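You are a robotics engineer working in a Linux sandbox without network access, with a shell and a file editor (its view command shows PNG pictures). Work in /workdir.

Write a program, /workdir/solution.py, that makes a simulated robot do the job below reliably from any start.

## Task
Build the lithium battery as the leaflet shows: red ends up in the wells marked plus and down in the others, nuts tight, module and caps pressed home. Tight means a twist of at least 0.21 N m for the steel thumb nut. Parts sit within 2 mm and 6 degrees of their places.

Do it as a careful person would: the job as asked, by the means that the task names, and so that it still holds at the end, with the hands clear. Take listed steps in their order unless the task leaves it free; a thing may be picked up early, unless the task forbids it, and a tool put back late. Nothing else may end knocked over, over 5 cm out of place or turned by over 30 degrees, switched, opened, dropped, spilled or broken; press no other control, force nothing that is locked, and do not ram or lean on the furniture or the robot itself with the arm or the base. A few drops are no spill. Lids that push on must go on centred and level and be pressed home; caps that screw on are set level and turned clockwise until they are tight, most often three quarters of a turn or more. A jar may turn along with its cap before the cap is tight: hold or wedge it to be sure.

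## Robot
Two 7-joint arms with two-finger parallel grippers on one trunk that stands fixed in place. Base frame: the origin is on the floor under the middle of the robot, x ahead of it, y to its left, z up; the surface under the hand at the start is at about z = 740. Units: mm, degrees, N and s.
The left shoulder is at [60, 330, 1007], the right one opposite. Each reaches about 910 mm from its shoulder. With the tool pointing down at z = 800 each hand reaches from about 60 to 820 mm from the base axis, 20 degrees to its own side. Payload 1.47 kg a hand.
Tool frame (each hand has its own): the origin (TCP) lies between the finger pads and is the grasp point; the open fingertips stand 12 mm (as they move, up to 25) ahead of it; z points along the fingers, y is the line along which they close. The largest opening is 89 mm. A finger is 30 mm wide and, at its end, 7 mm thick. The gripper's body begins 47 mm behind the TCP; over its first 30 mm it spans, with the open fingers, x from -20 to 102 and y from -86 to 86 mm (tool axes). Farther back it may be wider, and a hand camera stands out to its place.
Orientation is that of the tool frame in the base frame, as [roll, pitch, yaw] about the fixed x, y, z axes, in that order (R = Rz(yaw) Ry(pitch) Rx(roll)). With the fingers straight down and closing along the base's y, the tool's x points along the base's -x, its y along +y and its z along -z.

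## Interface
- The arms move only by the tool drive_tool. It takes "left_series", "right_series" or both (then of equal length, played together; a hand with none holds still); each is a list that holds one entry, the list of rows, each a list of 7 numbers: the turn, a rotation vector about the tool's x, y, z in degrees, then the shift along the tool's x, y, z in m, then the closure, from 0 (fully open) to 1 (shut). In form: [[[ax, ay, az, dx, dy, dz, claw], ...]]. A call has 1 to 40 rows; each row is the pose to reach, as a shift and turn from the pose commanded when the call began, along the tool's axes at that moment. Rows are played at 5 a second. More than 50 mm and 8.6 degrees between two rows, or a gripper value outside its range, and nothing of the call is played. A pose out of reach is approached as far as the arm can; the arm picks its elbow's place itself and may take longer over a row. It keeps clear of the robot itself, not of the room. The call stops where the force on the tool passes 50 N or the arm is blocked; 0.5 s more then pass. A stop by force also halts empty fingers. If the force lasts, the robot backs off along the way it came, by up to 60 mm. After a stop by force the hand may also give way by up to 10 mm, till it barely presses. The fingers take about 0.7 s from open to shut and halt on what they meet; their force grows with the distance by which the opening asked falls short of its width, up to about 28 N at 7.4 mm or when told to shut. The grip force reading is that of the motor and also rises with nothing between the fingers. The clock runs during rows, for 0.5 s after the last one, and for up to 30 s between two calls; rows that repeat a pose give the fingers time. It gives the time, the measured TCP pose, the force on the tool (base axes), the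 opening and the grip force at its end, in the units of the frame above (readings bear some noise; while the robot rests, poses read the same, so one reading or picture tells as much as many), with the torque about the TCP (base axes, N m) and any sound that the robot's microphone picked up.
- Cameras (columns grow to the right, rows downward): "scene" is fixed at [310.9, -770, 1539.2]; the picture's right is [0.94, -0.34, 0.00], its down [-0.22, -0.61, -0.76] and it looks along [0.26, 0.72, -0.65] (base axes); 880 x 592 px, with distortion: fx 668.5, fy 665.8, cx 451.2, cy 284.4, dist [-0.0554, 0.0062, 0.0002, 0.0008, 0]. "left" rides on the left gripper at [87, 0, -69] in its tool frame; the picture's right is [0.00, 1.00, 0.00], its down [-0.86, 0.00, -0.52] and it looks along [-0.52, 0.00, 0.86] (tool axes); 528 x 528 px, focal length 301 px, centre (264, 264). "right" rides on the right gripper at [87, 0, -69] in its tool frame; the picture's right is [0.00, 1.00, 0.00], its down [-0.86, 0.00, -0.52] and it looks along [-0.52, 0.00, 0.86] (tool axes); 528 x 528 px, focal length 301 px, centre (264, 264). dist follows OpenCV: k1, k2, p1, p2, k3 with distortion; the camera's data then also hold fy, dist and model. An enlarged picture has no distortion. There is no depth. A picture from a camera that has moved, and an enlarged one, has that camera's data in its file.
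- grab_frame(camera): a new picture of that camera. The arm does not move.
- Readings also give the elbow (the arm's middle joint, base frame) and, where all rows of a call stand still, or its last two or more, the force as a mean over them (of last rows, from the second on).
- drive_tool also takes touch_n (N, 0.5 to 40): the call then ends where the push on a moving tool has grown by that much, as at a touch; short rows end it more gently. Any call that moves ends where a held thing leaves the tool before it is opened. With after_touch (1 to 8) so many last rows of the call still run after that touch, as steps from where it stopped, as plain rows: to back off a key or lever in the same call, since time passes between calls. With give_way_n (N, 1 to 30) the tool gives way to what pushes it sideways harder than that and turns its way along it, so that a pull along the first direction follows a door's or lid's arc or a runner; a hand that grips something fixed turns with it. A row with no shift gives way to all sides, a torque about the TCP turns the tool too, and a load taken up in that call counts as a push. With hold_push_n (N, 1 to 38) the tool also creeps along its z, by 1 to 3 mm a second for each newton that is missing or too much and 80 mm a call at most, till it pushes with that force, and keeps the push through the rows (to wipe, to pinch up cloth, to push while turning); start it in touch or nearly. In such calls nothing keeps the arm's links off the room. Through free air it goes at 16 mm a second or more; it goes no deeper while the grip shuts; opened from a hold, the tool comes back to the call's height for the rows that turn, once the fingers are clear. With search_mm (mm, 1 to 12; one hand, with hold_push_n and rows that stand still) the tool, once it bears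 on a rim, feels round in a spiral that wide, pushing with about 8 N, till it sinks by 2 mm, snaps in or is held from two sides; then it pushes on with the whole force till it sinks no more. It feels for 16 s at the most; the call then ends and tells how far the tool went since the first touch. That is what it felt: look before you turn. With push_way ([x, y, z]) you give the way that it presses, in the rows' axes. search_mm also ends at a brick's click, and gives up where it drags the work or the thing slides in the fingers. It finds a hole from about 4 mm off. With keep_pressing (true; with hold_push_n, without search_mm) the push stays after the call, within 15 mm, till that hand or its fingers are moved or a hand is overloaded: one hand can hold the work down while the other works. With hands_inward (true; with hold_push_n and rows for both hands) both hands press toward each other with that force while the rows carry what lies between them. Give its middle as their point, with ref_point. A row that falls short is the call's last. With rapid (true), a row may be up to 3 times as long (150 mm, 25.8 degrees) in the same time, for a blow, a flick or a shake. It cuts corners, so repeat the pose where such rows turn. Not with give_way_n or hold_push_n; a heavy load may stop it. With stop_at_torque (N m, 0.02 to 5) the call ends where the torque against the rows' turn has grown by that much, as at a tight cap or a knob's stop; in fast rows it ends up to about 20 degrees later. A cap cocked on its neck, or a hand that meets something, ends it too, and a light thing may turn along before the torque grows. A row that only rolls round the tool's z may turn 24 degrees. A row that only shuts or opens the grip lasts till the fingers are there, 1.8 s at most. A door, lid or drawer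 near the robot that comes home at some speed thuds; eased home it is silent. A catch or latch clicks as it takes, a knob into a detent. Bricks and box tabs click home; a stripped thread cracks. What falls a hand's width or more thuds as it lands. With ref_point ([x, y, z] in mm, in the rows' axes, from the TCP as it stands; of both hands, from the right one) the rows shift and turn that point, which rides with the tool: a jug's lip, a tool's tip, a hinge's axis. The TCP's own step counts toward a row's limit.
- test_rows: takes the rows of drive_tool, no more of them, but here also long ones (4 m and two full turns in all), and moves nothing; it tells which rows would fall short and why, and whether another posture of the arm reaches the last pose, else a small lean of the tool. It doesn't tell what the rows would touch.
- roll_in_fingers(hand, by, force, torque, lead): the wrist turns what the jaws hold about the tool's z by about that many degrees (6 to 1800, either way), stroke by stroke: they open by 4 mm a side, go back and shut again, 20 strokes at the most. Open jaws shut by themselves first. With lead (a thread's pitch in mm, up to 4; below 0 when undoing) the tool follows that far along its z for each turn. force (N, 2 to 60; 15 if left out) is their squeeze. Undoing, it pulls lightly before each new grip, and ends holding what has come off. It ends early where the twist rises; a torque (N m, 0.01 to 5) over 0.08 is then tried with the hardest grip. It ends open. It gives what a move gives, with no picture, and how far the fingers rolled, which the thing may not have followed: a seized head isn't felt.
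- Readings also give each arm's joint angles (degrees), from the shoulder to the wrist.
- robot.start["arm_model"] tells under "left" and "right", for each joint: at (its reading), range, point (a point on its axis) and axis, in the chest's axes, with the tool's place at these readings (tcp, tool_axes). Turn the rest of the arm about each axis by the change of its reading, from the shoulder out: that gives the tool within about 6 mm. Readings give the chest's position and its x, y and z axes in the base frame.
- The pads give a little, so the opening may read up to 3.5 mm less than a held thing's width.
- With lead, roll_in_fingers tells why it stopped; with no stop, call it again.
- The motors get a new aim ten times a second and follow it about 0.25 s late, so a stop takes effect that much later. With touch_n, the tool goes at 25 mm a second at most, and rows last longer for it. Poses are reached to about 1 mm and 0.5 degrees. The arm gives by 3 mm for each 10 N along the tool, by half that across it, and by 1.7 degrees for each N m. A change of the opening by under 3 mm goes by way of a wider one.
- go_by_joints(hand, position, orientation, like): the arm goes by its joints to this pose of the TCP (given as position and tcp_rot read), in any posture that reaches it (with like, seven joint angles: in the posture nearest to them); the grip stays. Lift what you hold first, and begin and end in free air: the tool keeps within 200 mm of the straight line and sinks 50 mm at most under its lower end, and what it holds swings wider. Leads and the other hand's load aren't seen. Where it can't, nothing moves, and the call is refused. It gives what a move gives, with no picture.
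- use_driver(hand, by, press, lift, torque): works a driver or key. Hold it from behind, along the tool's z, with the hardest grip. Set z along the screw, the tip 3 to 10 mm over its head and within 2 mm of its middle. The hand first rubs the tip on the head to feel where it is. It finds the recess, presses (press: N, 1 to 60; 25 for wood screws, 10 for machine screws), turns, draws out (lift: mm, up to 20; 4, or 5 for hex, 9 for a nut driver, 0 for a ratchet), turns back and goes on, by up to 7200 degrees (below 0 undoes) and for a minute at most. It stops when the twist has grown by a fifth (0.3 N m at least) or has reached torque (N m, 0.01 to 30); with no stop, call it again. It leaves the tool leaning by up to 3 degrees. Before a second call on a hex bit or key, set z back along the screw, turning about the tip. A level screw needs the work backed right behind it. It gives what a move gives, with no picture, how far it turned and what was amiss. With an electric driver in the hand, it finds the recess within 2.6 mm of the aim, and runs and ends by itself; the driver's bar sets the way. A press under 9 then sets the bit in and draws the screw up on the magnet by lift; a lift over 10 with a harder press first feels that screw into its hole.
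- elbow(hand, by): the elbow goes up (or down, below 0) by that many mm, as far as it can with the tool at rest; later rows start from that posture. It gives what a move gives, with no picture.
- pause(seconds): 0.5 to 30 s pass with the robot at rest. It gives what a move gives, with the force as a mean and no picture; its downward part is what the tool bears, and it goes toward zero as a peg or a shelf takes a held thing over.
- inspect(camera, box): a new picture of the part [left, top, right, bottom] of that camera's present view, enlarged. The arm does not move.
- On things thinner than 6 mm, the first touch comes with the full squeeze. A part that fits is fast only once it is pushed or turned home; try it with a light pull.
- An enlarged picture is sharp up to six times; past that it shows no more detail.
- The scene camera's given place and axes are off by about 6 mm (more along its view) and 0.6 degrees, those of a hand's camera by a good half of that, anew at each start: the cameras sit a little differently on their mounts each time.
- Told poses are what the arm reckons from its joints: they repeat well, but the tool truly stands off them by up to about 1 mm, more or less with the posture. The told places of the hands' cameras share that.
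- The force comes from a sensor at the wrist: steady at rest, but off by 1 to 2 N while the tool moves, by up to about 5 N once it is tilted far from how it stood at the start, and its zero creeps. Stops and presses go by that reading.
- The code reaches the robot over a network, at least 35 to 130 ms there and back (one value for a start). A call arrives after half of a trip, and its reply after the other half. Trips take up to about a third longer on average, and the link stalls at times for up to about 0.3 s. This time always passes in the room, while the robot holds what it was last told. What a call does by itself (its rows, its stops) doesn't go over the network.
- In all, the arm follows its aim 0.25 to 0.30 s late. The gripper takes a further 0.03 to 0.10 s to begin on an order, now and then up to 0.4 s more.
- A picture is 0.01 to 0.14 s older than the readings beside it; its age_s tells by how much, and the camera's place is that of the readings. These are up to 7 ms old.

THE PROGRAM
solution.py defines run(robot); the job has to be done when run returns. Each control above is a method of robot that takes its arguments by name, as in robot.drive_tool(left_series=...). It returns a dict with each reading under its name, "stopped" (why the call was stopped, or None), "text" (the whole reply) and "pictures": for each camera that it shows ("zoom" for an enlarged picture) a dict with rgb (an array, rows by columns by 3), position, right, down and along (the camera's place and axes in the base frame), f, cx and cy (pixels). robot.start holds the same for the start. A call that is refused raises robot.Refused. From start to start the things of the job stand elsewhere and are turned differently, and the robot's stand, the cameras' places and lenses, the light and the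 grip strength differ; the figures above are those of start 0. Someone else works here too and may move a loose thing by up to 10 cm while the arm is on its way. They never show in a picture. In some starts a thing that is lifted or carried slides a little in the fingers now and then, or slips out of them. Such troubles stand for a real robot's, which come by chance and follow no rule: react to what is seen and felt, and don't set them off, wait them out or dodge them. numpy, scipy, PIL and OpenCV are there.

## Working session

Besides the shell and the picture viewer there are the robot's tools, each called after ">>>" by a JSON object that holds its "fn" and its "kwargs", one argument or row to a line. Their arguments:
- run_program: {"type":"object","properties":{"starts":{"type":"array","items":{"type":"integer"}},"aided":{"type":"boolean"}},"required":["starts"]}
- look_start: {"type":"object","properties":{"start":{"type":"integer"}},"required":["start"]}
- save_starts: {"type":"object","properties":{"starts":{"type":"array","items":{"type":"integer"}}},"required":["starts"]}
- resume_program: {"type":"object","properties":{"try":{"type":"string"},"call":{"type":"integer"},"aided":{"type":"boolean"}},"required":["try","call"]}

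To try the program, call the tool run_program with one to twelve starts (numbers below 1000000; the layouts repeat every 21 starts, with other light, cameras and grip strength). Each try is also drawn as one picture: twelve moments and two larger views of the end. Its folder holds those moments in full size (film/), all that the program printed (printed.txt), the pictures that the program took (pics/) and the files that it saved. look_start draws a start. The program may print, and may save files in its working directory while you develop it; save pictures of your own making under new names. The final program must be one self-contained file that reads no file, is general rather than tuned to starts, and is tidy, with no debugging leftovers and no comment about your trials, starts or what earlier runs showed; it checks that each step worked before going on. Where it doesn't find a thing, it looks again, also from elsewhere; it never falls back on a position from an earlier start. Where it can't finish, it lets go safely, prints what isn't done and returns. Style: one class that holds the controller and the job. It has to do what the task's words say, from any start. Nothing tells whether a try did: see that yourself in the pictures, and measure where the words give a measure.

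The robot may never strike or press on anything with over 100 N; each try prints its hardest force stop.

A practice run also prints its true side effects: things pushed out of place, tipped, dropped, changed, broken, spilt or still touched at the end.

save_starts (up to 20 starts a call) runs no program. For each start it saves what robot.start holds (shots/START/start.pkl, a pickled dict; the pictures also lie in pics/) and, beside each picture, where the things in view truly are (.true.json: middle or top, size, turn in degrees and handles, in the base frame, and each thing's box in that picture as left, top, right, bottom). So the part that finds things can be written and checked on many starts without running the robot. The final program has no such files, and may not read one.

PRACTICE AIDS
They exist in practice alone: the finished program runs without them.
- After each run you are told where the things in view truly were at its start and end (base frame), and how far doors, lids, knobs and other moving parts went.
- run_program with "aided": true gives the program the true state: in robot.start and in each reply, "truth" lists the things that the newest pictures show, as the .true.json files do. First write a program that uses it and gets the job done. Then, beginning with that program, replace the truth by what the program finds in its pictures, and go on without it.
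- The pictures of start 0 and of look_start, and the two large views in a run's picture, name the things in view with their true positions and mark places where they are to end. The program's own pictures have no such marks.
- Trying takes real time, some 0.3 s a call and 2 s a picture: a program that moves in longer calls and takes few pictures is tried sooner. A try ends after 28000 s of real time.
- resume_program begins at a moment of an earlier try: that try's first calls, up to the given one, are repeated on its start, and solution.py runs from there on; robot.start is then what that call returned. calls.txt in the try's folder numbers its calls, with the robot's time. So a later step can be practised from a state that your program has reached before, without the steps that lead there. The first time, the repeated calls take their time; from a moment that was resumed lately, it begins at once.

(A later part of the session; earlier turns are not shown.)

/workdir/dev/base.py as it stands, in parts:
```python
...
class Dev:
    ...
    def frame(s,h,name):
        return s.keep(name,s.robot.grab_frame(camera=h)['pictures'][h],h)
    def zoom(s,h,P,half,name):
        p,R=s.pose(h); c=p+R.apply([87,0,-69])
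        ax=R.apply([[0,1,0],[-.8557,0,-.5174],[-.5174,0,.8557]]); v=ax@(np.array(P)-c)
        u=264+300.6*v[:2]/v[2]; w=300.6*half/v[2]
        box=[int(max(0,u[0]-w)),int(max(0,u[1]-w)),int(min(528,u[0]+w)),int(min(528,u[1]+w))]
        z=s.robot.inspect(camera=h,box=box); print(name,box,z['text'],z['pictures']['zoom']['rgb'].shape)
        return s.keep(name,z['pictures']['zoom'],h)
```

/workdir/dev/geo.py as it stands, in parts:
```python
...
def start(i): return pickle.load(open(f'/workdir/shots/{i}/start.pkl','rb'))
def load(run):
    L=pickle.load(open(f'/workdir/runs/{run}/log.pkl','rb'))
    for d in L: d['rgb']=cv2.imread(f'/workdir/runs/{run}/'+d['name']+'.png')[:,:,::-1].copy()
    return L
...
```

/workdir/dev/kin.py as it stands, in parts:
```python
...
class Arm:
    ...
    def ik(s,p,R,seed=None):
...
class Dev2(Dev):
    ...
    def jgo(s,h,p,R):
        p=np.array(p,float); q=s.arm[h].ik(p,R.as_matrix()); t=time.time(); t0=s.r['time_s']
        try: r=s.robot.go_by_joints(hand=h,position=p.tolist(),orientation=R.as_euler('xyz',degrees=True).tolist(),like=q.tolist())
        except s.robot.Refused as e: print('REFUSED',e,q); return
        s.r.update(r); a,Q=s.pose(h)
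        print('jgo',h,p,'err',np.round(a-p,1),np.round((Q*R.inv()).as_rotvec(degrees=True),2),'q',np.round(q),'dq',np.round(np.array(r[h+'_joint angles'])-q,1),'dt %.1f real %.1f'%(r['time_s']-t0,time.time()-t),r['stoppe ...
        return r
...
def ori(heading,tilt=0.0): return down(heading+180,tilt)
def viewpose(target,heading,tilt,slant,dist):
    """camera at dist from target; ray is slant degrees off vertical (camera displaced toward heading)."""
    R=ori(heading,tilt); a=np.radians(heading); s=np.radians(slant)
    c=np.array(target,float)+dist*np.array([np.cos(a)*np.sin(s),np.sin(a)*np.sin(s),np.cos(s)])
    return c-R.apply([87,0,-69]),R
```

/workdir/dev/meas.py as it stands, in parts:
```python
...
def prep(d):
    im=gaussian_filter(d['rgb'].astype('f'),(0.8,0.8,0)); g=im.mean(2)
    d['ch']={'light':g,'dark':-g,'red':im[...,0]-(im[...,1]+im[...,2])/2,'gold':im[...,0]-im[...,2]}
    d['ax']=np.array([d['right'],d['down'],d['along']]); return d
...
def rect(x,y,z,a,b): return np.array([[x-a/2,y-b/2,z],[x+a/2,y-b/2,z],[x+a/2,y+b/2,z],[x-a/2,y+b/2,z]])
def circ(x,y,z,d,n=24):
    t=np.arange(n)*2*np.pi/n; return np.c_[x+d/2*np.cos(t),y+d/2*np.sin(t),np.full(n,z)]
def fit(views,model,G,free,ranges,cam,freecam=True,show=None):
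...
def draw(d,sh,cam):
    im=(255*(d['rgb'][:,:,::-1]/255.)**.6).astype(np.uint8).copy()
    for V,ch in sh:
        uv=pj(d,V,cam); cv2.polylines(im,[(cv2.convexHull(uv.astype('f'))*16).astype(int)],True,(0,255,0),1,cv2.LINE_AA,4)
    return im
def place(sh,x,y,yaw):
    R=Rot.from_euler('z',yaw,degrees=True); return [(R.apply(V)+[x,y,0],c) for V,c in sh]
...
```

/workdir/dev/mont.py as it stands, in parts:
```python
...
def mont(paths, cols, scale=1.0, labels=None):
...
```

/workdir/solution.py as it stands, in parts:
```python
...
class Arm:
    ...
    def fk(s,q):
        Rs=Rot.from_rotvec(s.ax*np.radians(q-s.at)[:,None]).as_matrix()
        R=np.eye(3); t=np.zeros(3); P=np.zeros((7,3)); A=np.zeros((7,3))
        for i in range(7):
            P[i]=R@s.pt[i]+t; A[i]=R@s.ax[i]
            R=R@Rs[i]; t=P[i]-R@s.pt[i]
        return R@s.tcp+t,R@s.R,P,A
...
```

View /workdir/view/a.png

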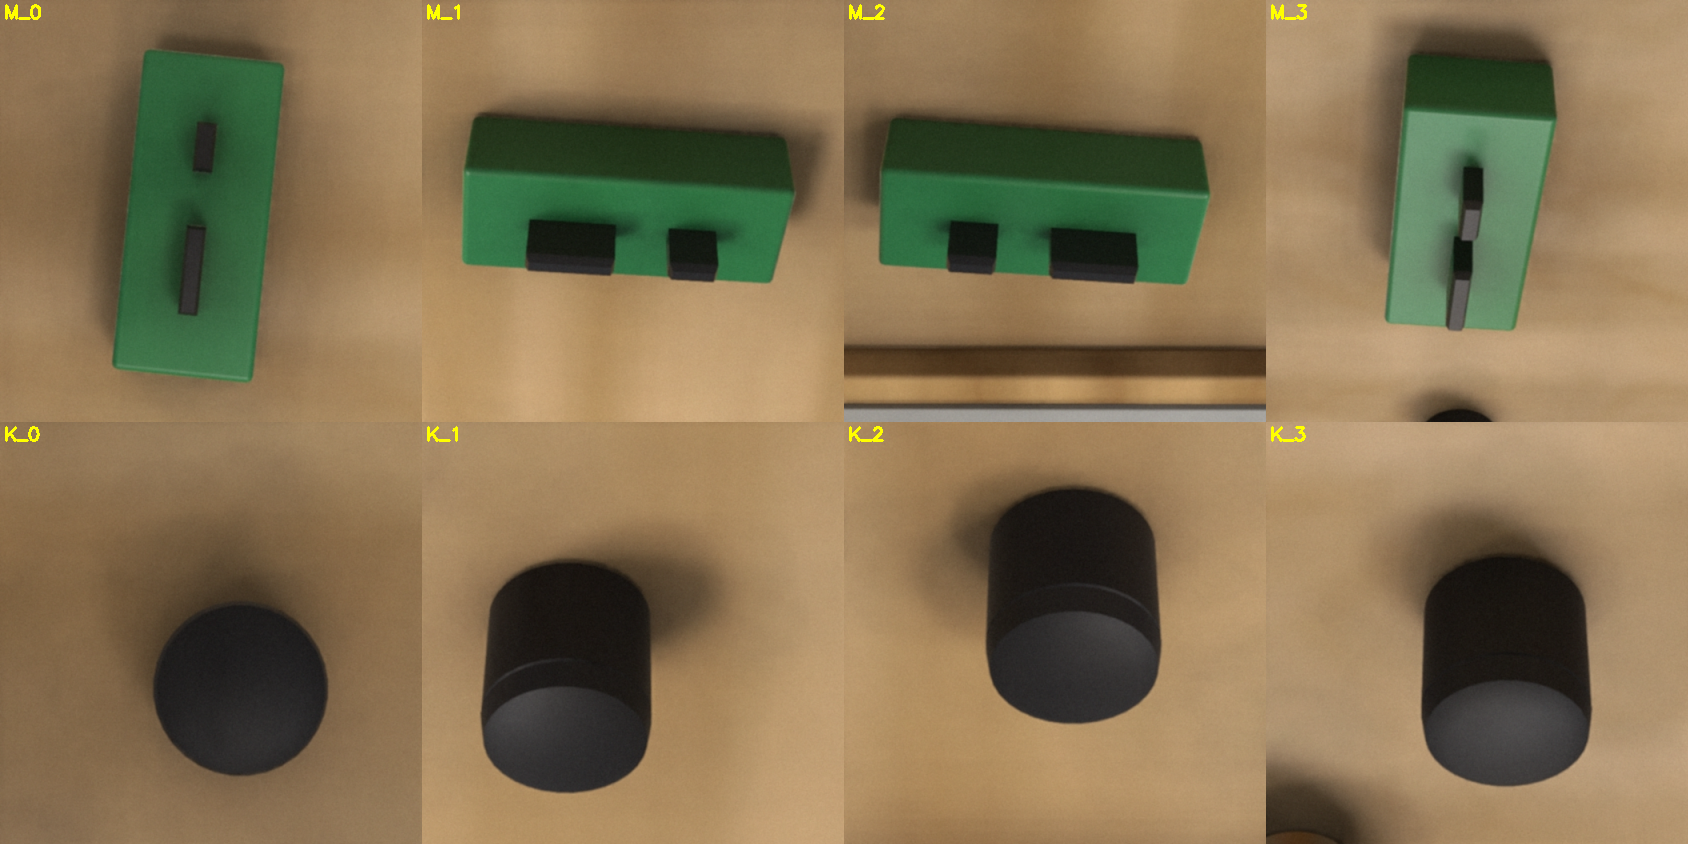

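```bash
cd /workdir
python3 - <<'E'
import sys,pickle; sys.path.insert(0,'.')
from solution import *
st=pickle.load(open(f'shots/7/start.pkl','rb'))
A=Arm(st['arm_model']['left'],np.array([0,0,1007.]))
for nm,q,w in [('a',[109.9,-38.3,-78.4,93.7,-36.9,91.6,-134],554),('b',[106,-47,-59,107,-35,84,-80],554),('c',[46.5,-42,-17.5,142,-13,61,-37],604),('d',[124.6,-104.4,-47.2,129.7,-72.6,131.9,-123],604),('free s7',A.at,554),('free 005',[117,-66.5,-63.1,119.1,-56,99.7,-175],604),('free s21',[88.3,-44.4,-60.9,121.9,-37.8,84.7,-139.7],604),('free home6',[15,-56,0,152,-10,54,19],554)]:
    t,R,P,X=A.fk(np.array(q,float)); print(nm,'wall',w,'J3pt',P[2],'elbow',P[3],'ax4',X[3],'wrist',P[4])
E
cat > dev/meas3.py <<'E'
from meas import *
L=[prep(d) for d in load('009_start17')]
for d in L:
    im=gaussian_filter(d['rgb'].astype('f'),(0.8,0.8,0)); d['ch']['green']=200*(im[...,1]-im[...,0])/(im.sum(2)+20)
M=[d for d in L if d['name'][0]=='M']; K=[d for d in L if d['name'][0]=='K']
def box(x,y,z0,z1,a,b): return np.vstack([rect(x,y,z0,a,b),rect(x,y,z1,a,b)])
def mod(g):
    z=g['z']
    return place([(box(0,0,z,z+g['h'],g['l'],g['w']),'green'),(box(g['x1'],0,z+g['h'],z+g['t'],g['l1'],g['bw']),'dark'),(box(g['x2'],0,z+g['h'],z+g['t'],g['l2'],g['bw']),'dark')],g['x'],g['y'],g['yaw'])
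G=dict(x=649,y=-463,yaw=-6,z=740,h=16,l=68,w=30,t=26,x1=-11,l1=17,x2=14,l2=9,bw=3.5,thr=8)
cam,_=fit(M,mod,G,['x','y','yaw'],[30,20,10,5],np.zeros(6))
cam,_=fit(M,mod,G,'x y yaw z h l w t x1 l1 x2 l2 bw'.split(),[8,5,3,2],cam)
def cap(g): return [(np.vstack([circ(g['x'],g['y'],g['z'],g['d']),circ(g['x'],g['y'],g['z']+g['h']-4,g['d']),circ(g['x'],g['y'],g['z']+g['h'],g['d2'])]),'dark')]
C=dict(x=556,y=-455,z=740,h=20,d=20,d2=19)
fit(K,cap,C,['x','y'],[50,30,20],cam,False); fit(K,cap,C,'x y z h d d2'.split(),[10,5,3],cam,False)
N=[prep(d) for d in load('008_start7') if d['name'][0]=='P']
for d in N: d['ch']['grey']=-d['ch']['gold']
def nut(g): return [(circ(g['x'],g['y'],g['z'],g['d'],36),'grey'),(circ(g['x'],g['y'],g['z'],g['hd']),'dark')]
U=dict(x=672,y=-478,z=762,d=27,hd=8.4)
c2,_=fit(N,nut,U,['x','y'],[40,20,10,5],np.zeros(6)); c2,_=fit(N,nut,U,['x','y','d','hd'],[5,3],c2)
nn=lambda g:nut(g)+[(np.vstack([circ(g['x'],g['y'],g['z'],28),circ(g['x'],g['y'],g['z']-12,28)]),''),(np.vstack([circ(g['x'],g['y'],g['z']-22,16),circ(g['x'],g['y'],g['z']-12,16)]),'')]
cv2.imwrite('/workdir/view/a.png',mont([draw(M[1],mod(G),cam),draw(K[1],cap(C),cam),draw(N[1],nn(U),c2)],3,0.8))
E
cd dev && python3 meas3.py
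```

```text
a wall 554 J3pt [ 121.84  500.75 1236.92] elbow [ 167.32  475.43 1243.48] ax4 [ 0.45  0.65 -0.61] wrist [ 479.82  340.54 1330.11]
b wall 554 J3pt [ 119.09  535.99 1206.81] elbow [ 157.2   505.84 1226.59] ax4 [ 0.66  0.42 -0.63] wrist [ 406.65  286.55 1340.81]
c wall 604 J3pt [ -74.94  472.24 1224.72] elbow [ -37.92  456.07 1258.2 ] ax4 [ 0.54  0.82 -0.2 ] wrist [ 256.45  264.68 1266.65]
d wall 604 J3pt [221.16 563.58 934.12] elbow [257.85 549.03 968.69] ax4 [ 0.46 -0.54 -0.71] wrist [ 389.45  335.26 1214.33]
free s7 wall 554 J3pt [ 158.2  512.4 1214.2] elbow [ 200.8  482.4 1220.4] ax4 [ 0.48  0.54 -0.7 ] wrist [ 504.3  331.3 1312.1]
free 005 wall 604 J3pt [ 182.01  569.4  1123.81] elbow [ 219.36  539.7  1145.62] ax4 [ 0.56  0.11 -0.82] wrist [ 418.41  268.33 1246.06]
free s21 wall 604 J3pt [  53.94  534.92 1216.32] elbow [ 100.29  518.01 1234.2 ] ax4 [ 0.47  0.64 -0.61] wrist [ 395.88  330.82 1264.81]
free home6 wall 554 J3pt [-174.63  392.89 1170.82] elbow [-146.28  385.24 1214.31] ax4 [0.26 0.97 0.  ] wrist [ 190.61  294.96 1255.61]
n 653 med 0.84 cam [ 1.53 -6.6  -1.98  4.38 -1.51  2.32] {'x': 649.28, 'y': -462.27, 'yaw': -5.26}
n 629 med 0.27 cam [ 1.71 -8.69 24.54  9.88 -1.66  1.71] {'x': 649.54, 'y': -462.73, 'yaw': -5.46, 'z': 732.21, 'h': 14.17, 'l': 63.19, 'w': 27.56, 't': 23.13, 'x1': -10.24, 'l1': 16.84, 'x2': 12.47, 'l2': 9.31, 'bw': 3.55}
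n 57 med 6.59 cam [ 1.71 -8.69 24.54  9.88 -1.66  1.71] {'x': 552.75, 'y': -459.76}
n 80 med 0.32 cam [ 1.71 -8.69 24.54  9.88 -1.66  1.71] {'x': 548.42, 'y': -460.53, 'z': 734.97, 'h': 10.5, 'd': 19.2, 'd2': 18.64}
n 374 med 1.63 cam [-0.42  3.1  -3.74 -2.6  -2.66  1.89] {'x': 671.54, 'y': -479.3}
n 284 med 0.51 cam [ 0.38  1.16 -2.6   0.28 -1.59  1.95] {'x': 671.57, 'y': -479.36, 'd': 27.11, 'hd': 8.66}
```

View /workdir/view/a.png

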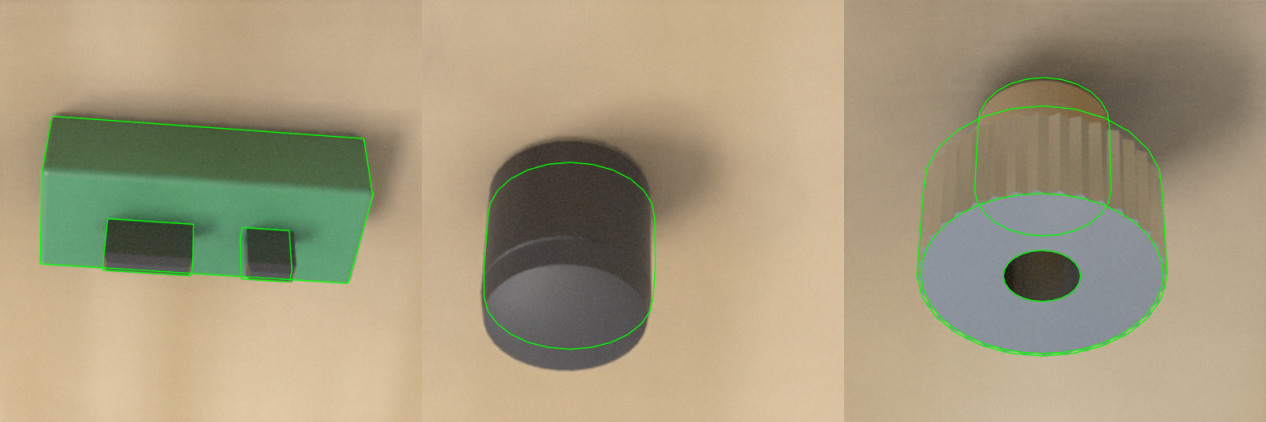

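```bash
cd /workdir
cat > dev/p7.py <<'E'
def run(robot):
    import io, contextlib
    with contextlib.redirect_stdout(open('out.txt','w')): bad=go(robot)
    print(bad)
def go(robot):
    d=Dev2(robot); bad=[]
    def J(h,p,R):
        if d.arm[h].ik(np.array(p,float),R.as_matrix()) is None: bad.append(('noik',h,np.round(p))); return
        r=d.jgo(h,p,R)
        if r is None or r['stopped']: bad.append((h,np.round(p),r and r['stopped']))
    T=np.array([t for t in robot.start['truth'] if 'divider' in t['name']][0]['centre']); H=T+[65,200,-24]
    lid=np.array([t for t in robot.start['truth'] if 'lid' in t['name']][0]['centre'])
    def cam(c,hd,tilt): R=ori(hd,tilt); return np.array(c,float)-R.apply([87,0,-69]),R
    A=d.arm['left']; q=np.array(d.r['left_joint angles']); q[0]+=20; q[6]+=30
    J('right',*cam([560,-200,1270],0,10)); d.frame('right','R_first')
    p,R=A.fk(q)[:2]
    r=robot.go_by_joints(hand='left',position=p.tolist(),orientation=Rot.from_matrix(R).as_euler('xyz',degrees=True).tolist(),like=q.tolist()); d.r.update(r)
    J('left',[520,200,1100],ori(0,0)); J('left',[450,330,1100],ori(0,0))
    for h,s in (('right',-1),('left',1)):
        az=np.degrees(np.arctan2(lid[1]-s*330,lid[0]-60))
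        for k,(dh,tilt,slant,dist) in enumerate([(100,0,12,330),(0,0,15,330),(0,40,-8,330),(-100,0,12,330)]):
            J(h,*viewpose(lid,az+dh,tilt,slant,dist)); d.zoom(h,lid,175,f'{h}_cal{k}')
        c=H+[0,0,330]; v=c[:2]-[60,s*330]; n=np.linalg.norm(v); c[:2]-=v/n*max(0,n-700)
        J(h,*cam(c,np.degrees(np.arctan2(v[1],v[0])),31)); d.zoom(h,H,175,f'{h}_holder')
        Z=H+([-55,215,0] if s>0 else [-55,-215,0])
        for k,(dx,dy) in enumerate([(60,-s*70),(20,s*110)]):
            J(h,*cam(Z+[dx,dy,500],0,12)); d.frame(h,f'{h}_zone{k}_full')
            if s>0: d.zoom(h,Z,270,f'{h}_zone{k}')
            else:
                for i,(a,b) in enumerate([(1,1),(1,-1),(-1,1),(-1,-1)]): d.zoom(h,Z+[a*120,b*120,0],135,f'{h}_zone{k}_{i}')
        if s<0: J(h,[450,-330,1100],ori(0,0))
    return bad
E
cat dev/base.py dev/kin.py dev/p7.py > solution.py; python3 - <<'E'
import sys,pickle; sys.path.insert(0,'/workdir')
from solution import *
for i in range(21):
    st=pickle.load(open(f'/workdir/shots/{i}/start.pkl','rb')); A=Arm(st['arm_model']['left'],np.array([0,0,1007.]))
    q0=A.at; q1=q0+[20,0,0,0,0,0,30]; q2=A.ik(np.array([520,200,1100.]),ori(0,0).as_matrix())
    hub=lambda q:(lambda f:max((f[2][3]+110*f[3][3])[1],f[2][2][1]+15))(A.fk(q))
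    print(i,round(hub(q0)),[round(max(hub(a+(b-a)*t) for t in np.linspace(0,1,20))) for a,b in ((q0,q1),(q1,q2))],end='; ')
E
```

```text
0 559 [559, 519]; 1 532 [532, 501]; 2 449 [449, 427]; 3 467 [467, 442]; 4 469 [469, 444]; 5 581 [581, 536]; 6 473 [473, 461]; 7 541 [541, 511]; 8 475 [475, 459]; 9 552 [552, 524]; 10 453 [453, 432]; 11 543 [543, 514]; 12 520 [520, 488]; 13 553 [553, 519]; 14 522 [522, 490]; 15 529 [529, 494]; 16 517 [517, 485]; 17 528 [528, 497]; 18 571 [571, 531]; 19 505 [505, 471]; 20 520 [521, 516]; 
```

>>> {"fn": "run_program", "kwargs": {
  "starts": [105,106,107,108,109,110,111,112,113,114,115,116],
  "aided": true
}}

```text
start 105: the program ran to its end; ended at 53 s after 44 calls; force stops 0; side effects: none; picture: runs/010_start105/film.png
truly, at the start (base frame, mm): lithium cell middle [317.0, 301.0, 775.0], turned 61.0 degrees; lithium cell middle [598.0, 340.0, 775.0], turned -16.0 degrees; lithium cell middle [415.0, 162.0, 786.0], turned 25.0 degrees; lithium cell middle [481.0, 286.0, 786.0], turned -166.0 degrees; lithium cell middle [669.0, 363.0, 775.0], turned -80.0 degrees; lithium cell middle [481.0, 162.0, 786.0], turned 51.0 degrees; lithium cell middle [539.0, 372.0, 756.0], turned 179.0 degrees; lithium cell middle [547.0, 224.0, 786.0], turned 44.0 degrees; lithium cell middle [547.0, 162.0, 786.0], turned -51.0 degrees; lithium cell middle [741.0, 246.0, 756.0], turned -91.0 degrees; lithium cell middle [613.0, 224.0, 786.0], turned -3.0 degrees; lithium cell middle [747.0, 200.0, 756.0], turned -90.0 degrees; cell divider middle [520.0, -239.0, 784.0], turned 0.0 degrees; contact lid middle [439.0, -56.0, 765.0], turned 96.0 degrees; steel thumb nut middle [734.0, -381.0, 751.0], turned -111.0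 degrees; steel thumb nut middle [701.0, -282.0, 751.0], turned 64.0 degrees
truly, at the end (base frame, mm): lithium cell middle [317.0, 301.0, 775.0], turned 61.0 degrees; lithium cell middle [598.0, 340.0, 775.0], turned -16.0 degrees; lithium cell middle [415.0, 162.0, 786.0], turned 25.0 degrees; lithium cell middle [481.0, 286.0, 786.0], turned -166.0 degrees; lithium cell middle [669.0, 363.0, 775.0], turned -80.0 degrees; lithium cell middle [481.0, 162.0, 786.0], turned 51.0 degrees; lithium cell middle [539.0, 372.0, 756.0], turned 179.0 degrees; lithium cell middle [547.0, 224.0, 786.0], turned 44.0 degrees; lithium cell middle [547.0, 162.0, 786.0], turned -51.0 degrees; lithium cell middle [741.0, 246.0, 756.0], turned -91.0 degrees; lithium cell middle [613.0, 224.0, 786.0], turned -3.0 degrees; lithium cell middle [747.0, 200.0, 756.0], turned -90.0 degrees; cell divider middle [520.0, -239.0, 784.0], turned 0.0 degrees; contact lid middle [439.0, -56.0, 765.0], turned 96.0 degrees; steel thumb nut middle [734.0, -381.0, 751.0], turned -111.0 degrees; steel thumb nut middle [701.0, -282.0, 751.0], turned 64.0 degrees
[]

start 106: the program ran to its end; ended at 51 s after 44 calls; force stops 0; side effects: none; picture: runs/010_start106/film.png
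truly, at the start (base frame, mm): lithium cell middle [373.0, 259.0, 786.0], turned -79.0 degrees; lithium cell middle [740.0, 147.0, 756.0], turned -90.0 degrees; lithium cell middle [415.0, 162.0, 786.0], turned 25.0 degrees; lithium cell middle [481.0, 286.0, 786.0], turned -166.0 degrees; lithium cell middle [631.0, 355.0, 775.0], turned 89.0 degrees; lithium cell middle [481.0, 162.0, 786.0], turned 51.0 degrees; lithium cell middle [573.0, 371.0, 775.0], turned -64.0 degrees; lithium cell middle [547.0, 224.0, 786.0], turned 44.0 degrees; lithium cell middle [547.0, 162.0, 786.0], turned -51.0 degrees; lithium cell middle [675.0, -41.0, 786.0], turned -177.0 degrees; lithium cell middle [613.0, 224.0, 786.0], turned -3.0 degrees; lithium cell middle [677.0, 300.0, 786.0], turned 180.0 degrees; cell divider middle [520.0, -239.0, 784.0], turned 0.0 degrees; contact lid middle [425.0, -39.0, 765.0], turned -90.0 degrees; steel thumb nut middle [405.0, -327.0, 762.0], turned -157.0 degrees; steel thumb nut middle [649.0, -282.0, 762.0], turned -146.0 degrees
truly, at the end (base frame, mm): lithium cell middle [373.0, 259.0, 786.0], turned -79.0 degrees; lithium cell middle [740.0, 147.0, 756.0], turned -90.0 degrees; lithium cell middle [415.0, 162.0, 786.0], turned 25.0 degrees; lithium cell middle [481.0, 286.0, 786.0], turned -166.0 degrees; lithium cell middle [631.0, 355.0, 775.0], turned 89.0 degrees; lithium cell middle [481.0, 162.0, 786.0], turned 51.0 degrees; lithium cell middle [573.0, 371.0, 775.0], turned -64.0 degrees; lithium cell middle [547.0, 224.0, 786.0], turned 44.0 degrees; lithium cell middle [547.0, 162.0, 786.0], turned -51.0 degrees; lithium cell middle [675.0, -41.0, 786.0], turned -177.0 degrees; lithium cell middle [613.0, 224.0,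 786.0], turned -3.0 degrees; lithium cell middle [677.0, 300.0, 786.0], turned 180.0 degrees; cell divider middle [520.0, -239.0, 784.0], turned 0.0 degrees; contact lid middle [425.0, -39.0, 765.0], turned -90.0 degrees; steel thumb nut middle [405.0, -327.0, 762.0], turned -157.0 degrees; steel thumb nut middle [649.0, -282.0, 762.0], turned -146.0 degrees
[]

start 107: the program ran to its end; ended at 50 s after 44 calls; force stops 0; side effects: none; picture: runs/010_start107/film.png
truly, at the start (base frame, mm): lithium cell middle [395.0, 319.0, 775.0], turned 33.0 degrees; lithium cell middle [273.0, 157.0, 775.0], turned 135.0 degrees; lithium cell middle [365.0, 112.0, 786.0], turned 25.0 degrees; lithium cell middle [431.0, 236.0, 786.0], turned -166.0 degrees; lithium cell middle [515.0, 303.0, 775.0], turned 116.0 degrees; lithium cell middle [431.0, 112.0, 786.0], turned 51.0 degrees; lithium cell middle [299.0, 245.0, 786.0], turned -116.0 degrees; lithium cell middle [497.0, 174.0, 786.0], turned 44.0 degrees; lithium cell middle [497.0, 112.0, 786.0], turned -51.0 degrees; lithium cell middle [334.0, 303.0, 775.0], turned -33.0 degrees; lithium cell middle [563.0, 174.0, 786.0], turned -3.0 degrees; lithium cell middle [648.0, 122.0, 775.0], turned -90.0 degrees; cell divider middle [470.0, -289.0, 784.0], turned 0.0 degrees; contact lid middle [375.0, -89.0, 765.0], turned -90.0 degrees; steel thumb nut middle [417.0, -461.0, 752.0], turned 163.0 degrees; steel thumb nut middle [612.0, -467.0, 751.0], turned 137.0 degrees
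truly, at the end (base frame, mm): lithium cell middle [395.0, 319.0, 775.0], turned 33.0 degrees; lithium cell middle [273.0, 157.0, 775.0], turned 135.0 degrees; lithium cell middle [365.0, 112.0, 786.0], turned 25.0 degrees; lithium cell middle [431.0, 236.0, 786.0], turned -166.0 degrees; lithium cell middle [515.0, 303.0, 775.0], turned 116.0 degrees; lithium cell middle [431.0, 112.0, 786.0], turned 51.0 degrees; lithium cell middle [299.0, 245.0, 786.0], turned -116.0 degrees; lithium cell middle [497.0, 174.0, 786.0], turned 44.0 degrees; lithium cell middle [497.0, 112.0, 786.0], turned -51.0 degrees; lithium cell middle [334.0, 303.0, 775.0], turned -33.0 degrees; lithium cell middle [563.0, 174.0, 786.0], turned -3.0 degrees; lithium cell middle [648.0, 122.0, 775.0], turned -90.0 degrees; cell divider middle [470.0, -289.0, 784.0], turned 0.0 degrees; contact lid middle [375.0, -89.0, 765.0], turned -90.0 degrees; steel thumb nut middle [417.0, -461.0, 752.0], turned 163.0 degrees; steel thumb nut middle [612.0, -467.0, 751.0], turned 137.0 degrees
[]

start 108: the program ran to its end; ended at 52 s after 44 calls; force stops 0; side effects: none; picture: runs/010_start108/film.png
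truly, at the start (base frame, mm): lithium cell middle [560.0, 383.0, 756.0], turned -180.0 degrees; lithium cell middle [575.0, 250.0, 786.0], turned -136.0 degrees; lithium cell middle [315.0, 162.0, 786.0], turned 25.0 degrees; lithium cell middle [381.0, 286.0, 786.0], turned -166.0 degrees; lithium cell middle [253.0, 228.0, 786.0], turned 144.0 degrees; lithium cell middle [381.0, 162.0, 786.0], turned 51.0 degrees; lithium cell middle [610.0, 91.0, 775.0], turned -15.0 degrees; lithium cell middle [447.0, 224.0, 786.0], turned 44.0 degrees; lithium cell middle [447.0, 162.0, 786.0], turned -51.0 degrees; lithium cell middle [405.0, 360.0, 775.0], turned -85.0 degrees; lithium cell middle [513.0, 224.0, 786.0], turned -3.0 degrees; lithium cell middle [332.0, 355.0, 775.0], turned 22.0 degrees; cell divider middle [420.0, -239.0, 784.0], turned 0.0 degrees; contact lid middle [325.0, -39.0, 765.0], turned -90.0 degrees; steel thumb nut middle [370.0, -451.0, 751.0], turned 17.0 degrees; steel thumb nut middle [612.0, -102.0, 751.0], turned 75.0 degrees
truly, at the end (base frame, mm): lithium cell middle [560.0, 383.0, 756.0], turned -180.0 degrees; lithium cell middle [575.0, 250.0, 786.0], turned -136.0 degrees; lithium cell middle [315.0, 162.0, 786.0], turned 25.0 degrees; lithium cell middle [381.0, 286.0, 786.0], turned -166.0 degrees; lithium cell middle [253.0, 228.0, 786.0], turned 144.0 degrees; lithium cell middle [381.0, 162.0, 786.0], turned 51.0 degrees; lithium cell middle [610.0, 91.0, 775.0], turned -15.0 degrees; lithium cell middle [447.0, 224.0, 786.0], turned 44.0 degrees; lithium cell middle [447.0, 162.0, 786.0], turned -51.0 degrees; lithium cell middle [405.0, 360.0, 775.0], turned -85.0 degrees; lithium cell middle [513.0, 224.0, 786.0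], turned -3.0 degrees; lithium cell middle [332.0, 355.0, 775.0], turned 22.0 degrees; cell divider middle [420.0, -239.0, 784.0], turned 0.0 degrees; contact lid middle [325.0, -39.0, 765.0], turned -90.0 degrees; steel thumb nut middle [370.0, -451.0, 751.0], turned 17.0 degrees; steel thumb nut middle [612.0, -102.0, 751.0], turned 75.0 degrees
[]

start 109: the program ran to its end; ended at 49 s after 44 calls; force stops 0; side effects: none; picture: runs/010_start109/film.png
truly, at the start (base frame, mm): lithium cell middle [723.0, 149.0, 786.0], turned -103.0 degrees; lithium cell middle [540.0, 370.0, 775.0], turned 180.0 degrees; lithium cell middle [465.0, 162.0, 786.0], turned 25.0 degrees; lithium cell middle [531.0, 286.0, 786.0], turned -166.0 degrees; lithium cell middle [373.0, 134.0, 775.0], turned 80.0 degrees; lithium cell middle [531.0, 162.0, 786.0], turned 51.0 degrees; lithium cell middle [780.0, 78.0, 756.0], turned -90.0 degrees; lithium cell middle [597.0, 224.0, 786.0], turned 44.0 degrees; lithium cell middle [597.0, 162.0, 786.0], turned -51.0 degrees; lithium cell middle [728.0, 304.0, 786.0], turned -63.0 degrees; lithium cell middle [663.0, 224.0, 786.0], turned -3.0 degrees; lithium cell middle [702.0, 369.0, 775.0], turned 10.0 degrees; cell divider middle [570.0, -239.0, 784.0], turned 0.0 degrees; contact lid middle [475.0, -39.0, 765.0], turned -90.0 degrees; steel thumb nut middle [760.0, -45.0, 751.0], turned -117.0 degrees; steel thumb nut middle [410.0, -286.0, 762.0], turned 177.0 degrees
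truly, at the end (base frame, mm): lithium cell middle [723.0, 149.0, 786.0], turned -103.0 degrees; lithium cell middle [540.0, 370.0, 775.0], turned 180.0 degrees; lithium cell middle [465.0, 162.0, 786.0], turned 25.0 degrees; lithium cell middle [531.0, 286.0, 786.0], turned -166.0 degrees; lithium cell middle [373.0, 134.0, 775.0], turned 80.0 degrees; lithium cell middle [531.0, 162.0, 786.0], turned 51.0 degrees; lithium cell middle [780.0, 78.0, 756.0], turned -90.0 degrees; lithium cell middle [597.0, 224.0, 786.0], turned 44.0 degrees; lithium cell middle [597.0, 162.0, 786.0], turned -51.0 degrees; lithium cell middle [728.0, 304.0, 786.0], turned -63.0 degrees; lithium cell middle [663.0, 224.0, 786.0], turned -3.0 degrees; lithium cell middle [702.0, 369.0, 775.0], turned 10.0 degrees; cell divider middle [570.0, -239.0, 784.0], turned 0.0 degrees; contact lid middle [475.0, -39.0, 765.0], turned -90.0 degrees; steel thumb nut middle [760.0, -45.0, 751.0], turned -117.0 degrees; steel thumb nut middle [410.0, -286.0, 762.0], turned 177.0 degrees
[]

start 110: the program ran to its end; ended at 48 s after 44 calls; force stops 0; side effects: none; picture: runs/010_start110/film.png
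truly, at the start (base frame, mm): lithium cell middle [343.0, 179.0, 786.0], turned -90.0 degrees; lithium cell middle [323.0, -26.0, 775.0], turned 126.0 degrees; lithium cell middle [415.0, 162.0, 786.0], turned 25.0 degrees; lithium cell middle [481.0, 286.0, 786.0], turned -166.0 degrees; lithium cell middle [320.0, 286.0, 775.0], turned 59.0 degrees; lithium cell middle [481.0, 162.0, 786.0], turned 51.0 degrees; lithium cell middle [490.0, 367.0, 775.0], turned -42.0 degrees; lithium cell middle [547.0, 224.0, 786.0], turned 44.0 degrees; lithium cell middle [547.0, 162.0, 786.0], turned -51.0 degrees; lithium cell middle [738.0, 70.0, 756.0], turned 89.0 degrees; lithium cell middle [613.0, 224.0, 786.0], turned -3.0 degrees; lithium cell middle [674.0, 363.0, 775.0], turned 2.0 degrees; cell divider middle [520.0, -239.0, 784.0], turned 0.0 degrees; contact lid middle [425.0, -39.0, 765.0], turned -90.0 degrees; steel thumb nut middle [465.0, -294.0, 762.0], turned 26.0 degrees; steel thumb nut middle [556.0, -416.0, 754.0], turned 179.0 degrees
truly, at the end (base frame, mm): lithium cell middle [343.0, 179.0, 786.0], turned -90.0 degrees; lithium cell middle [323.0, -26.0, 775.0], turned 126.0 degrees; lithium cell middle [415.0, 162.0, 786.0], turned 25.0 degrees; lithium cell middle [481.0, 286.0, 786.0], turned -166.0 degrees; lithium cell middle [320.0, 286.0, 775.0], turned 59.0 degrees; lithium cell middle [481.0, 162.0, 786.0], turned 51.0 degrees; lithium cell middle [490.0, 367.0, 775.0], turned -42.0 degrees; lithium cell middle [547.0, 224.0, 786.0], turned 44.0 degrees; lithium cell middle [547.0, 162.0, 786.0], turned -51.0 degrees; lithium cell middle [738.0, 70.0, 756.0], turned 89.0 degrees; lithium cell middle [613.0, 224.0, 786.0], turned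 -3.0 degrees; lithium cell middle [674.0, 363.0, 775.0], turned 2.0 degrees; cell divider middle [520.0, -239.0, 784.0], turned 0.0 degrees; contact lid middle [425.0, -39.0, 765.0], turned -90.0 degrees; steel thumb nut middle [465.0, -294.0, 762.0], turned 26.0 degrees; steel thumb nut middle [556.0, -416.0, 754.0], turned 179.0 degrees
[]

start 111: the program ran to its end; ended at 49 s after 44 calls; force stops 0; side effects: none; picture: runs/010_start111/film.png
truly, at the start (base frame, mm): lithium cell middle [589.0, 331.0, 775.0], turned -7.0 degrees; lithium cell middle [551.0, 319.0, 756.0], turned 180.0 degrees; lithium cell middle [365.0, 112.0, 786.0], turned 25.0 degrees; lithium cell middle [431.0, 236.0, 786.0], turned -166.0 degrees; lithium cell middle [676.0, 111.0, 756.0], turned -91.0 degrees; lithium cell middle [431.0, 112.0, 786.0], turned 51.0 degrees; lithium cell middle [351.0, 303.0, 775.0], turned 33.0 degrees; lithium cell middle [497.0, 174.0, 786.0], turned 44.0 degrees; lithium cell middle [497.0, 112.0, 786.0], turned -51.0 degrees; lithium cell middle [446.0, 314.0, 775.0], turned 37.0 degrees; lithium cell middle [563.0, 174.0, 786.0], turned -3.0 degrees; lithium cell middle [623.0, 163.0, 786.0], turned -84.0 degrees; cell divider middle [470.0, -289.0, 784.0], turned 0.0 degrees; contact lid middle [375.0, -89.0, 765.0], turned -90.0 degrees; steel thumb nut middle [273.0, -236.0, 754.0], turned 91.0 degrees; steel thumb nut middle [625.0, -235.0, 762.0], turned -38.0 degrees
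truly, at the end (base frame, mm): lithium cell middle [589.0, 331.0, 775.0], turned -7.0 degrees; lithium cell middle [551.0, 319.0, 756.0], turned 180.0 degrees; lithium cell middle [365.0, 112.0, 786.0], turned 25.0 degrees; lithium cell middle [431.0, 236.0, 786.0], turned -166.0 degrees; lithium cell middle [676.0, 111.0, 756.0], turned -91.0 degrees; lithium cell middle [431.0, 112.0, 786.0], turned 51.0 degrees; lithium cell middle [351.0, 303.0, 775.0], turned 33.0 degrees; lithium cell middle [497.0, 174.0, 786.0], turned 44.0 degrees; lithium cell middle [497.0, 112.0, 786.0], turned -51.0 degrees; lithium cell middle [446.0, 314.0, 775.0], turned 37.0 degrees; lithium cell middle [563.0, 174.0, 786.0], turned -3.0 degrees; lithium cell middle [623.0, 163.0, 786.0], turned -84.0 degrees; cell divider middle [470.0, -289.0, 784.0], turned 0.0 degrees; contact lid middle [375.0, -89.0, 765.0], turned -90.0 degrees; steel thumb nut middle [273.0, -236.0, 754.0], turned 91.0 degrees; steel thumb nut middle [625.0, -235.0, 762.0], turned -38.0 degrees
[]

start 112: the program ran to its end; ended at 47 s after 44 calls; force stops 0; side effects: none; picture: runs/010_start112/film.png
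truly, at the start (base frame, mm): lithium cell middle [481.0, 291.0, 775.0], turned -61.0 degrees; lithium cell middle [457.0, 214.0, 786.0], turned -55.0 degrees; lithium cell middle [515.0, 112.0, 786.0], turned 25.0 degrees; lithium cell middle [581.0, 236.0, 786.0], turned -166.0 degrees; lithium cell middle [697.0, 327.0, 775.0], turned -24.0 degrees; lithium cell middle [581.0, 112.0, 786.0], turned 51.0 degrees; lithium cell middle [623.0, 334.0, 775.0], turned -108.0 degrees; lithium cell middle [647.0, 174.0, 786.0], turned 44.0 degrees; lithium cell middle [647.0, 112.0, 786.0], turned -51.0 degrees; lithium cell middle [802.0, 165.0, 775.0], turned 22.0 degrees; lithium cell middle [713.0, 174.0, 786.0], turned -3.0 degrees; lithium cell middle [775.0, 239.0, 786.0], turned 5.0 degrees; cell divider middle [620.0, -289.0, 784.0], turned 0.0 degrees; contact lid middle [525.0, -89.0, 765.0], turned -90.0 degrees; steel thumb nut middle [773.0, -291.0, 762.0], turned -162.0 degrees; steel thumb nut middle [672.0, -478.0, 751.0], turned 2.0 degrees
truly, at the end (base frame, mm): lithium cell middle [481.0, 291.0, 775.0], turned -61.0 degrees; lithium cell middle [457.0, 214.0, 786.0], turned -55.0 degrees; lithium cell middle [515.0, 112.0, 786.0], turned 25.0 degrees; lithium cell middle [581.0, 236.0, 786.0], turned -166.0 degrees; lithium cell middle [697.0, 327.0, 775.0], turned -24.0 degrees; lithium cell middle [581.0, 112.0, 786.0], turned 51.0 degrees; lithium cell middle [623.0, 334.0, 775.0], turned -108.0 degrees; lithium cell middle [647.0, 174.0, 786.0], turned 44.0 degrees; lithium cell middle [647.0, 112.0, 786.0], turned -51.0 degrees; lithium cell middle [802.0, 165.0, 775.0], turned 22.0 degrees; lithium cell middle [713.0, 174.0, 786.0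], turned -3.0 degrees; lithium cell middle [775.0, 239.0, 786.0], turned 5.0 degrees; cell divider middle [620.0, -289.0, 784.0], turned 0.0 degrees; contact lid middle [525.0, -89.0, 765.0], turned -90.0 degrees; steel thumb nut middle [773.0, -291.0, 762.0], turned -162.0 degrees; steel thumb nut middle [672.0, -478.0, 751.0], turned 2.0 degrees
[]

start 113: the program ran to its end; ended at 50 s after 44 calls; force stops 0; side effects: none; picture: runs/010_start113/film.png
truly, at the start (base frame, mm): lithium cell middle [574.0, 269.0, 786.0], turned -26.0 degrees; lithium cell middle [274.0, 285.0, 786.0], turned -151.0 degrees; lithium cell middle [315.0, 162.0, 786.0], turned 25.0 degrees; lithium cell middle [381.0, 286.0, 786.0], turned -166.0 degrees; lithium cell middle [243.0, 141.0, 786.0], turned 1.0 degrees; lithium cell middle [381.0, 162.0, 786.0], turned 51.0 degrees; lithium cell middle [649.0, 132.0, 756.0], turned 91.0 degrees; lithium cell middle [447.0, 224.0, 786.0], turned 44.0 degrees; lithium cell middle [447.0, 162.0, 786.0], turned -51.0 degrees; lithium cell middle [596.0, 197.0, 775.0], turned -6.0 degrees; lithium cell middle [513.0, 224.0, 786.0], turned -3.0 degrees; lithium cell middle [302.0, 348.0, 775.0], turned -133.0 degrees; cell divider middle [420.0, -239.0, 784.0], turned 0.0 degrees; contact lid middle [325.0, -39.0, 765.0], turned -90.0 degrees; steel thumb nut middle [405.0, -457.0, 751.0], turned 81.0 degrees; steel thumb nut middle [263.0, -262.0, 762.0], turned -167.0 degrees
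truly, at the end (base frame, mm): lithium cell middle [574.0, 269.0, 786.0], turned -26.0 degrees; lithium cell middle [274.0, 285.0, 786.0], turned -151.0 degrees; lithium cell middle [315.0, 162.0, 786.0], turned 25.0 degrees; lithium cell middle [381.0, 286.0, 786.0], turned -166.0 degrees; lithium cell middle [243.0, 141.0, 786.0], turned 1.0 degrees; lithium cell middle [381.0, 162.0, 786.0], turned 51.0 degrees; lithium cell middle [649.0, 132.0, 756.0], turned 91.0 degrees; lithium cell middle [447.0, 224.0, 786.0], turned 44.0 degrees; lithium cell middle [447.0, 162.0, 786.0], turned -51.0 degrees; lithium cell middle [596.0, 197.0, 775.0], turned -6.0 degrees; lithium cell middle [513.0, 224.0, 786.0], turned -3.0 degrees; lithium cell middle [302.0, 348.0, 775.0], turned -133.0 degrees; cell divider middle [420.0, -239.0, 784.0], turned 0.0 degrees; contact lid middle [325.0, -39.0, 765.0], turned -90.0 degrees; steel thumb nut middle [405.0, -457.0, 751.0], turned 81.0 degrees; steel thumb nut middle [263.0, -262.0, 762.0], turned -167.0 degrees
[]

start 114: the program ran to its end; ended at 50 s after 44 calls; force stops 0; side effects: none; picture: runs/010_start114/film.png
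truly, at the start (base frame, mm): lithium cell middle [374.0, 304.0, 786.0], turned -127.0 degrees; lithium cell middle [486.0, 364.0, 775.0], turned 97.0 degrees; lithium cell middle [415.0, 162.0, 786.0], turned 25.0 degrees; lithium cell middle [481.0, 286.0, 786.0], turned -166.0 degrees; lithium cell middle [704.0, 281.0, 775.0], turned 150.0 degrees; lithium cell middle [481.0, 162.0, 786.0], turned 51.0 degrees; lithium cell middle [587.0, 364.0, 775.0], turned 74.0 degrees; lithium cell middle [547.0, 224.0, 786.0], turned 44.0 degrees; lithium cell middle [547.0, 162.0, 786.0], turned -51.0 degrees; lithium cell middle [727.0, 191.0, 756.0], turned 90.0 degrees; lithium cell middle [613.0, 224.0, 786.0], turned -3.0 degrees; lithium cell middle [700.0, 127.0, 775.0], turned -27.0 degrees; cell divider middle [520.0, -239.0, 784.0], turned 0.0 degrees; contact lid middle [425.0, -39.0, 765.0], turned -90.0 degrees; steel thumb nut middle [382.0, -413.0, 751.0], turned -82.0 degrees; steel thumb nut middle [689.0, -237.0, 751.0], turned -117.0 degrees
truly, at the end (base frame, mm): lithium cell middle [374.0, 304.0, 786.0], turned -127.0 degrees; lithium cell middle [486.0, 364.0, 775.0], turned 97.0 degrees; lithium cell middle [415.0, 162.0, 786.0], turned 25.0 degrees; lithium cell middle [481.0, 286.0, 786.0], turned -166.0 degrees; lithium cell middle [704.0, 281.0, 775.0], turned 150.0 degrees; lithium cell middle [481.0, 162.0, 786.0], turned 51.0 degrees; lithium cell middle [587.0, 364.0, 775.0], turned 74.0 degrees; lithium cell middle [547.0, 224.0, 786.0], turned 44.0 degrees; lithium cell middle [547.0, 162.0, 786.0], turned -51.0 degrees; lithium cell middle [727.0, 191.0, 756.0], turned 90.0 degrees; lithium cell middle [613.0, 224.0, 786.0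], turned -3.0 degrees; lithium cell middle [700.0, 127.0, 775.0], turned -27.0 degrees; cell divider middle [520.0, -239.0, 784.0], turned 0.0 degrees; contact lid middle [425.0, -39.0, 765.0], turned -90.0 degrees; steel thumb nut middle [382.0, -413.0, 751.0], turned -82.0 degrees; steel thumb nut middle [689.0, -237.0, 751.0], turned -117.0 degrees
[]

start 115: the program ran to its end; ended at 50 s after 44 calls; force stops 0; side effects: none; picture: runs/010_start115/film.png
truly, at the start (base frame, mm): lithium cell middle [661.0, 315.0, 775.0], turned 67.0 degrees; lithium cell middle [447.0, 310.0, 775.0], turned -159.0 degrees; lithium cell middle [415.0, 112.0, 786.0], turned 25.0 degrees; lithium cell middle [481.0, 236.0, 786.0], turned -166.0 degrees; lithium cell middle [708.0, 8.0, 775.0], turned 5.0 degrees; lithium cell middle [481.0, 112.0, 786.0], turned 51.0 degrees; lithium cell middle [672.0, 233.0, 786.0], turned -122.0 degrees; lithium cell middle [547.0, 174.0, 786.0], turned 44.0 degrees; lithium cell middle [547.0, 112.0, 786.0], turned -51.0 degrees; lithium cell middle [699.0, 111.0, 775.0], turned -178.0 degrees; lithium cell middle [613.0, 174.0, 786.0], turned -3.0 degrees; lithium cell middle [319.0, 70.0, 775.0], turned 141.0 degrees; cell divider middle [520.0, -289.0, 784.0], turned 0.0 degrees; contact lid middle [425.0, -89.0, 765.0], turned -90.0 degrees; steel thumb nut middle [371.0, -290.0, 762.0], turned 13.0 degrees; steel thumb nut middle [415.0, -442.0, 762.0], turned -65.0 degrees
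truly, at the end (base frame, mm): lithium cell middle [661.0, 315.0, 775.0], turned 67.0 degrees; lithium cell middle [447.0, 310.0, 775.0], turned -159.0 degrees; lithium cell middle [415.0, 112.0, 786.0], turned 25.0 degrees; lithium cell middle [481.0, 236.0, 786.0], turned -166.0 degrees; lithium cell middle [708.0, 8.0, 775.0], turned 5.0 degrees; lithium cell middle [481.0, 112.0, 786.0], turned 51.0 degrees; lithium cell middle [672.0, 233.0, 786.0], turned -122.0 degrees; lithium cell middle [547.0, 174.0, 786.0], turned 44.0 degrees; lithium cell middle [547.0, 112.0, 786.0], turned -51.0 degrees; lithium cell middle [699.0, 111.0, 775.0], turned -178.0 degrees; lithium cell middle [613.0, 174.0, 786.0], turned -3.0 degrees; lithium cell middle [319.0, 70.0, 775.0], turned 141.0 degrees; cell divider middle [520.0, -289.0, 784.0], turned 0.0 degrees; contact lid middle [425.0, -89.0, 765.0], turned -90.0 degrees; steel thumb nut middle [371.0, -290.0, 762.0], turned 13.0 degrees; steel thumb nut middle [415.0, -442.0, 762.0], turned -65.0 degrees
[]

start 116: the program ran to its end; ended at 49 s after 44 calls; force stops 0; side effects: none; picture: runs/010_start116/film.png
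truly, at the start (base frame, mm): lithium cell middle [318.0, 257.0, 775.0], turned 12.0 degrees; lithium cell middle [340.0, 349.0, 775.0], turned -8.0 degrees; lithium cell middle [415.0, 162.0, 786.0], turned 25.0 degrees; lithium cell middle [481.0, 286.0, 786.0], turned -166.0 degrees; lithium cell middle [572.0, 356.0, 775.0], turned 2.0 degrees; lithium cell middle [481.0, 162.0, 786.0], turned 51.0 degrees; lithium cell middle [708.0, 154.0, 775.0], turned 50.0 degrees; lithium cell middle [547.0, 224.0, 786.0], turned 44.0 degrees; lithium cell middle [547.0, 162.0, 786.0], turned -51.0 degrees; lithium cell middle [492.0, 340.0, 775.0], turned 171.0 degrees; lithium cell middle [613.0, 224.0, 786.0], turned -3.0 degrees; lithium cell middle [320.0, 197.0, 775.0], turned 54.0 degrees; cell divider middle [520.0, -239.0, 784.0], turned 0.0 degrees; contact lid middle [425.0, -39.0, 765.0], turned -90.0 degrees; steel thumb nut middle [369.0, -363.0, 762.0], turned -106.0 degrees; steel thumb nut middle [469.0, -461.0, 751.0], turned 171.0 degrees
truly, at the end (base frame, mm): lithium cell middle [318.0, 257.0, 775.0], turned 12.0 degrees; lithium cell middle [340.0, 349.0, 775.0], turned -8.0 degrees; lithium cell middle [415.0, 162.0, 786.0], turned 25.0 degrees; lithium cell middle [481.0, 286.0, 786.0], turned -166.0 degrees; lithium cell middle [572.0, 356.0, 775.0], turned 2.0 degrees; lithium cell middle [481.0, 162.0, 786.0], turned 51.0 degrees; lithium cell middle [708.0, 154.0, 775.0], turned 50.0 degrees; lithium cell middle [547.0, 224.0, 786.0], turned 44.0 degrees; lithium cell middle [547.0, 162.0, 786.0], turned -51.0 degrees; lithium cell middle [492.0, 340.0, 775.0], turned 171.0 degrees; lithium cell middle [613.0, 224.0, 786.0], turned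 -3.0 degrees; lithium cell middle [320.0, 197.0, 775.0], turned 54.0 degrees; cell divider middle [520.0, -239.0, 784.0], turned 0.0 degrees; contact lid middle [425.0, -39.0, 765.0], turned -90.0 degrees; steel thumb nut middle [369.0, -363.0, 762.0], turned -106.0 degrees; steel thumb nut middle [469.0, -461.0, 751.0], turned 171.0 degrees
[]
```

```bash
cd /workdir; ls runs; tail -5 solution.py
```

```text
003_start2
004_start0
005_start0
006_start1
007_start16
008_start17
008_start7
009_start17
009_start18
009_start19
009_start5
009_start6
009_start7
010_start105
010_start106
010_start107
010_start108
010_start109
010_start110
010_start111
010_start112
010_start113
010_start114
010_start115
010_start116
            if s>0: d.zoom(h,Z,270,f'{h}_zone{k}')
            else:
                for i,(a,b) in enumerate([(1,1),(1,-1),(-1,1),(-1,-1)]): d.zoom(h,Z+[a*120,b*120,0],135,f'{h}_zone{k}_{i}')
        if s<0: J(h,[450,-330,1100],ori(0,0))
    return bad
```

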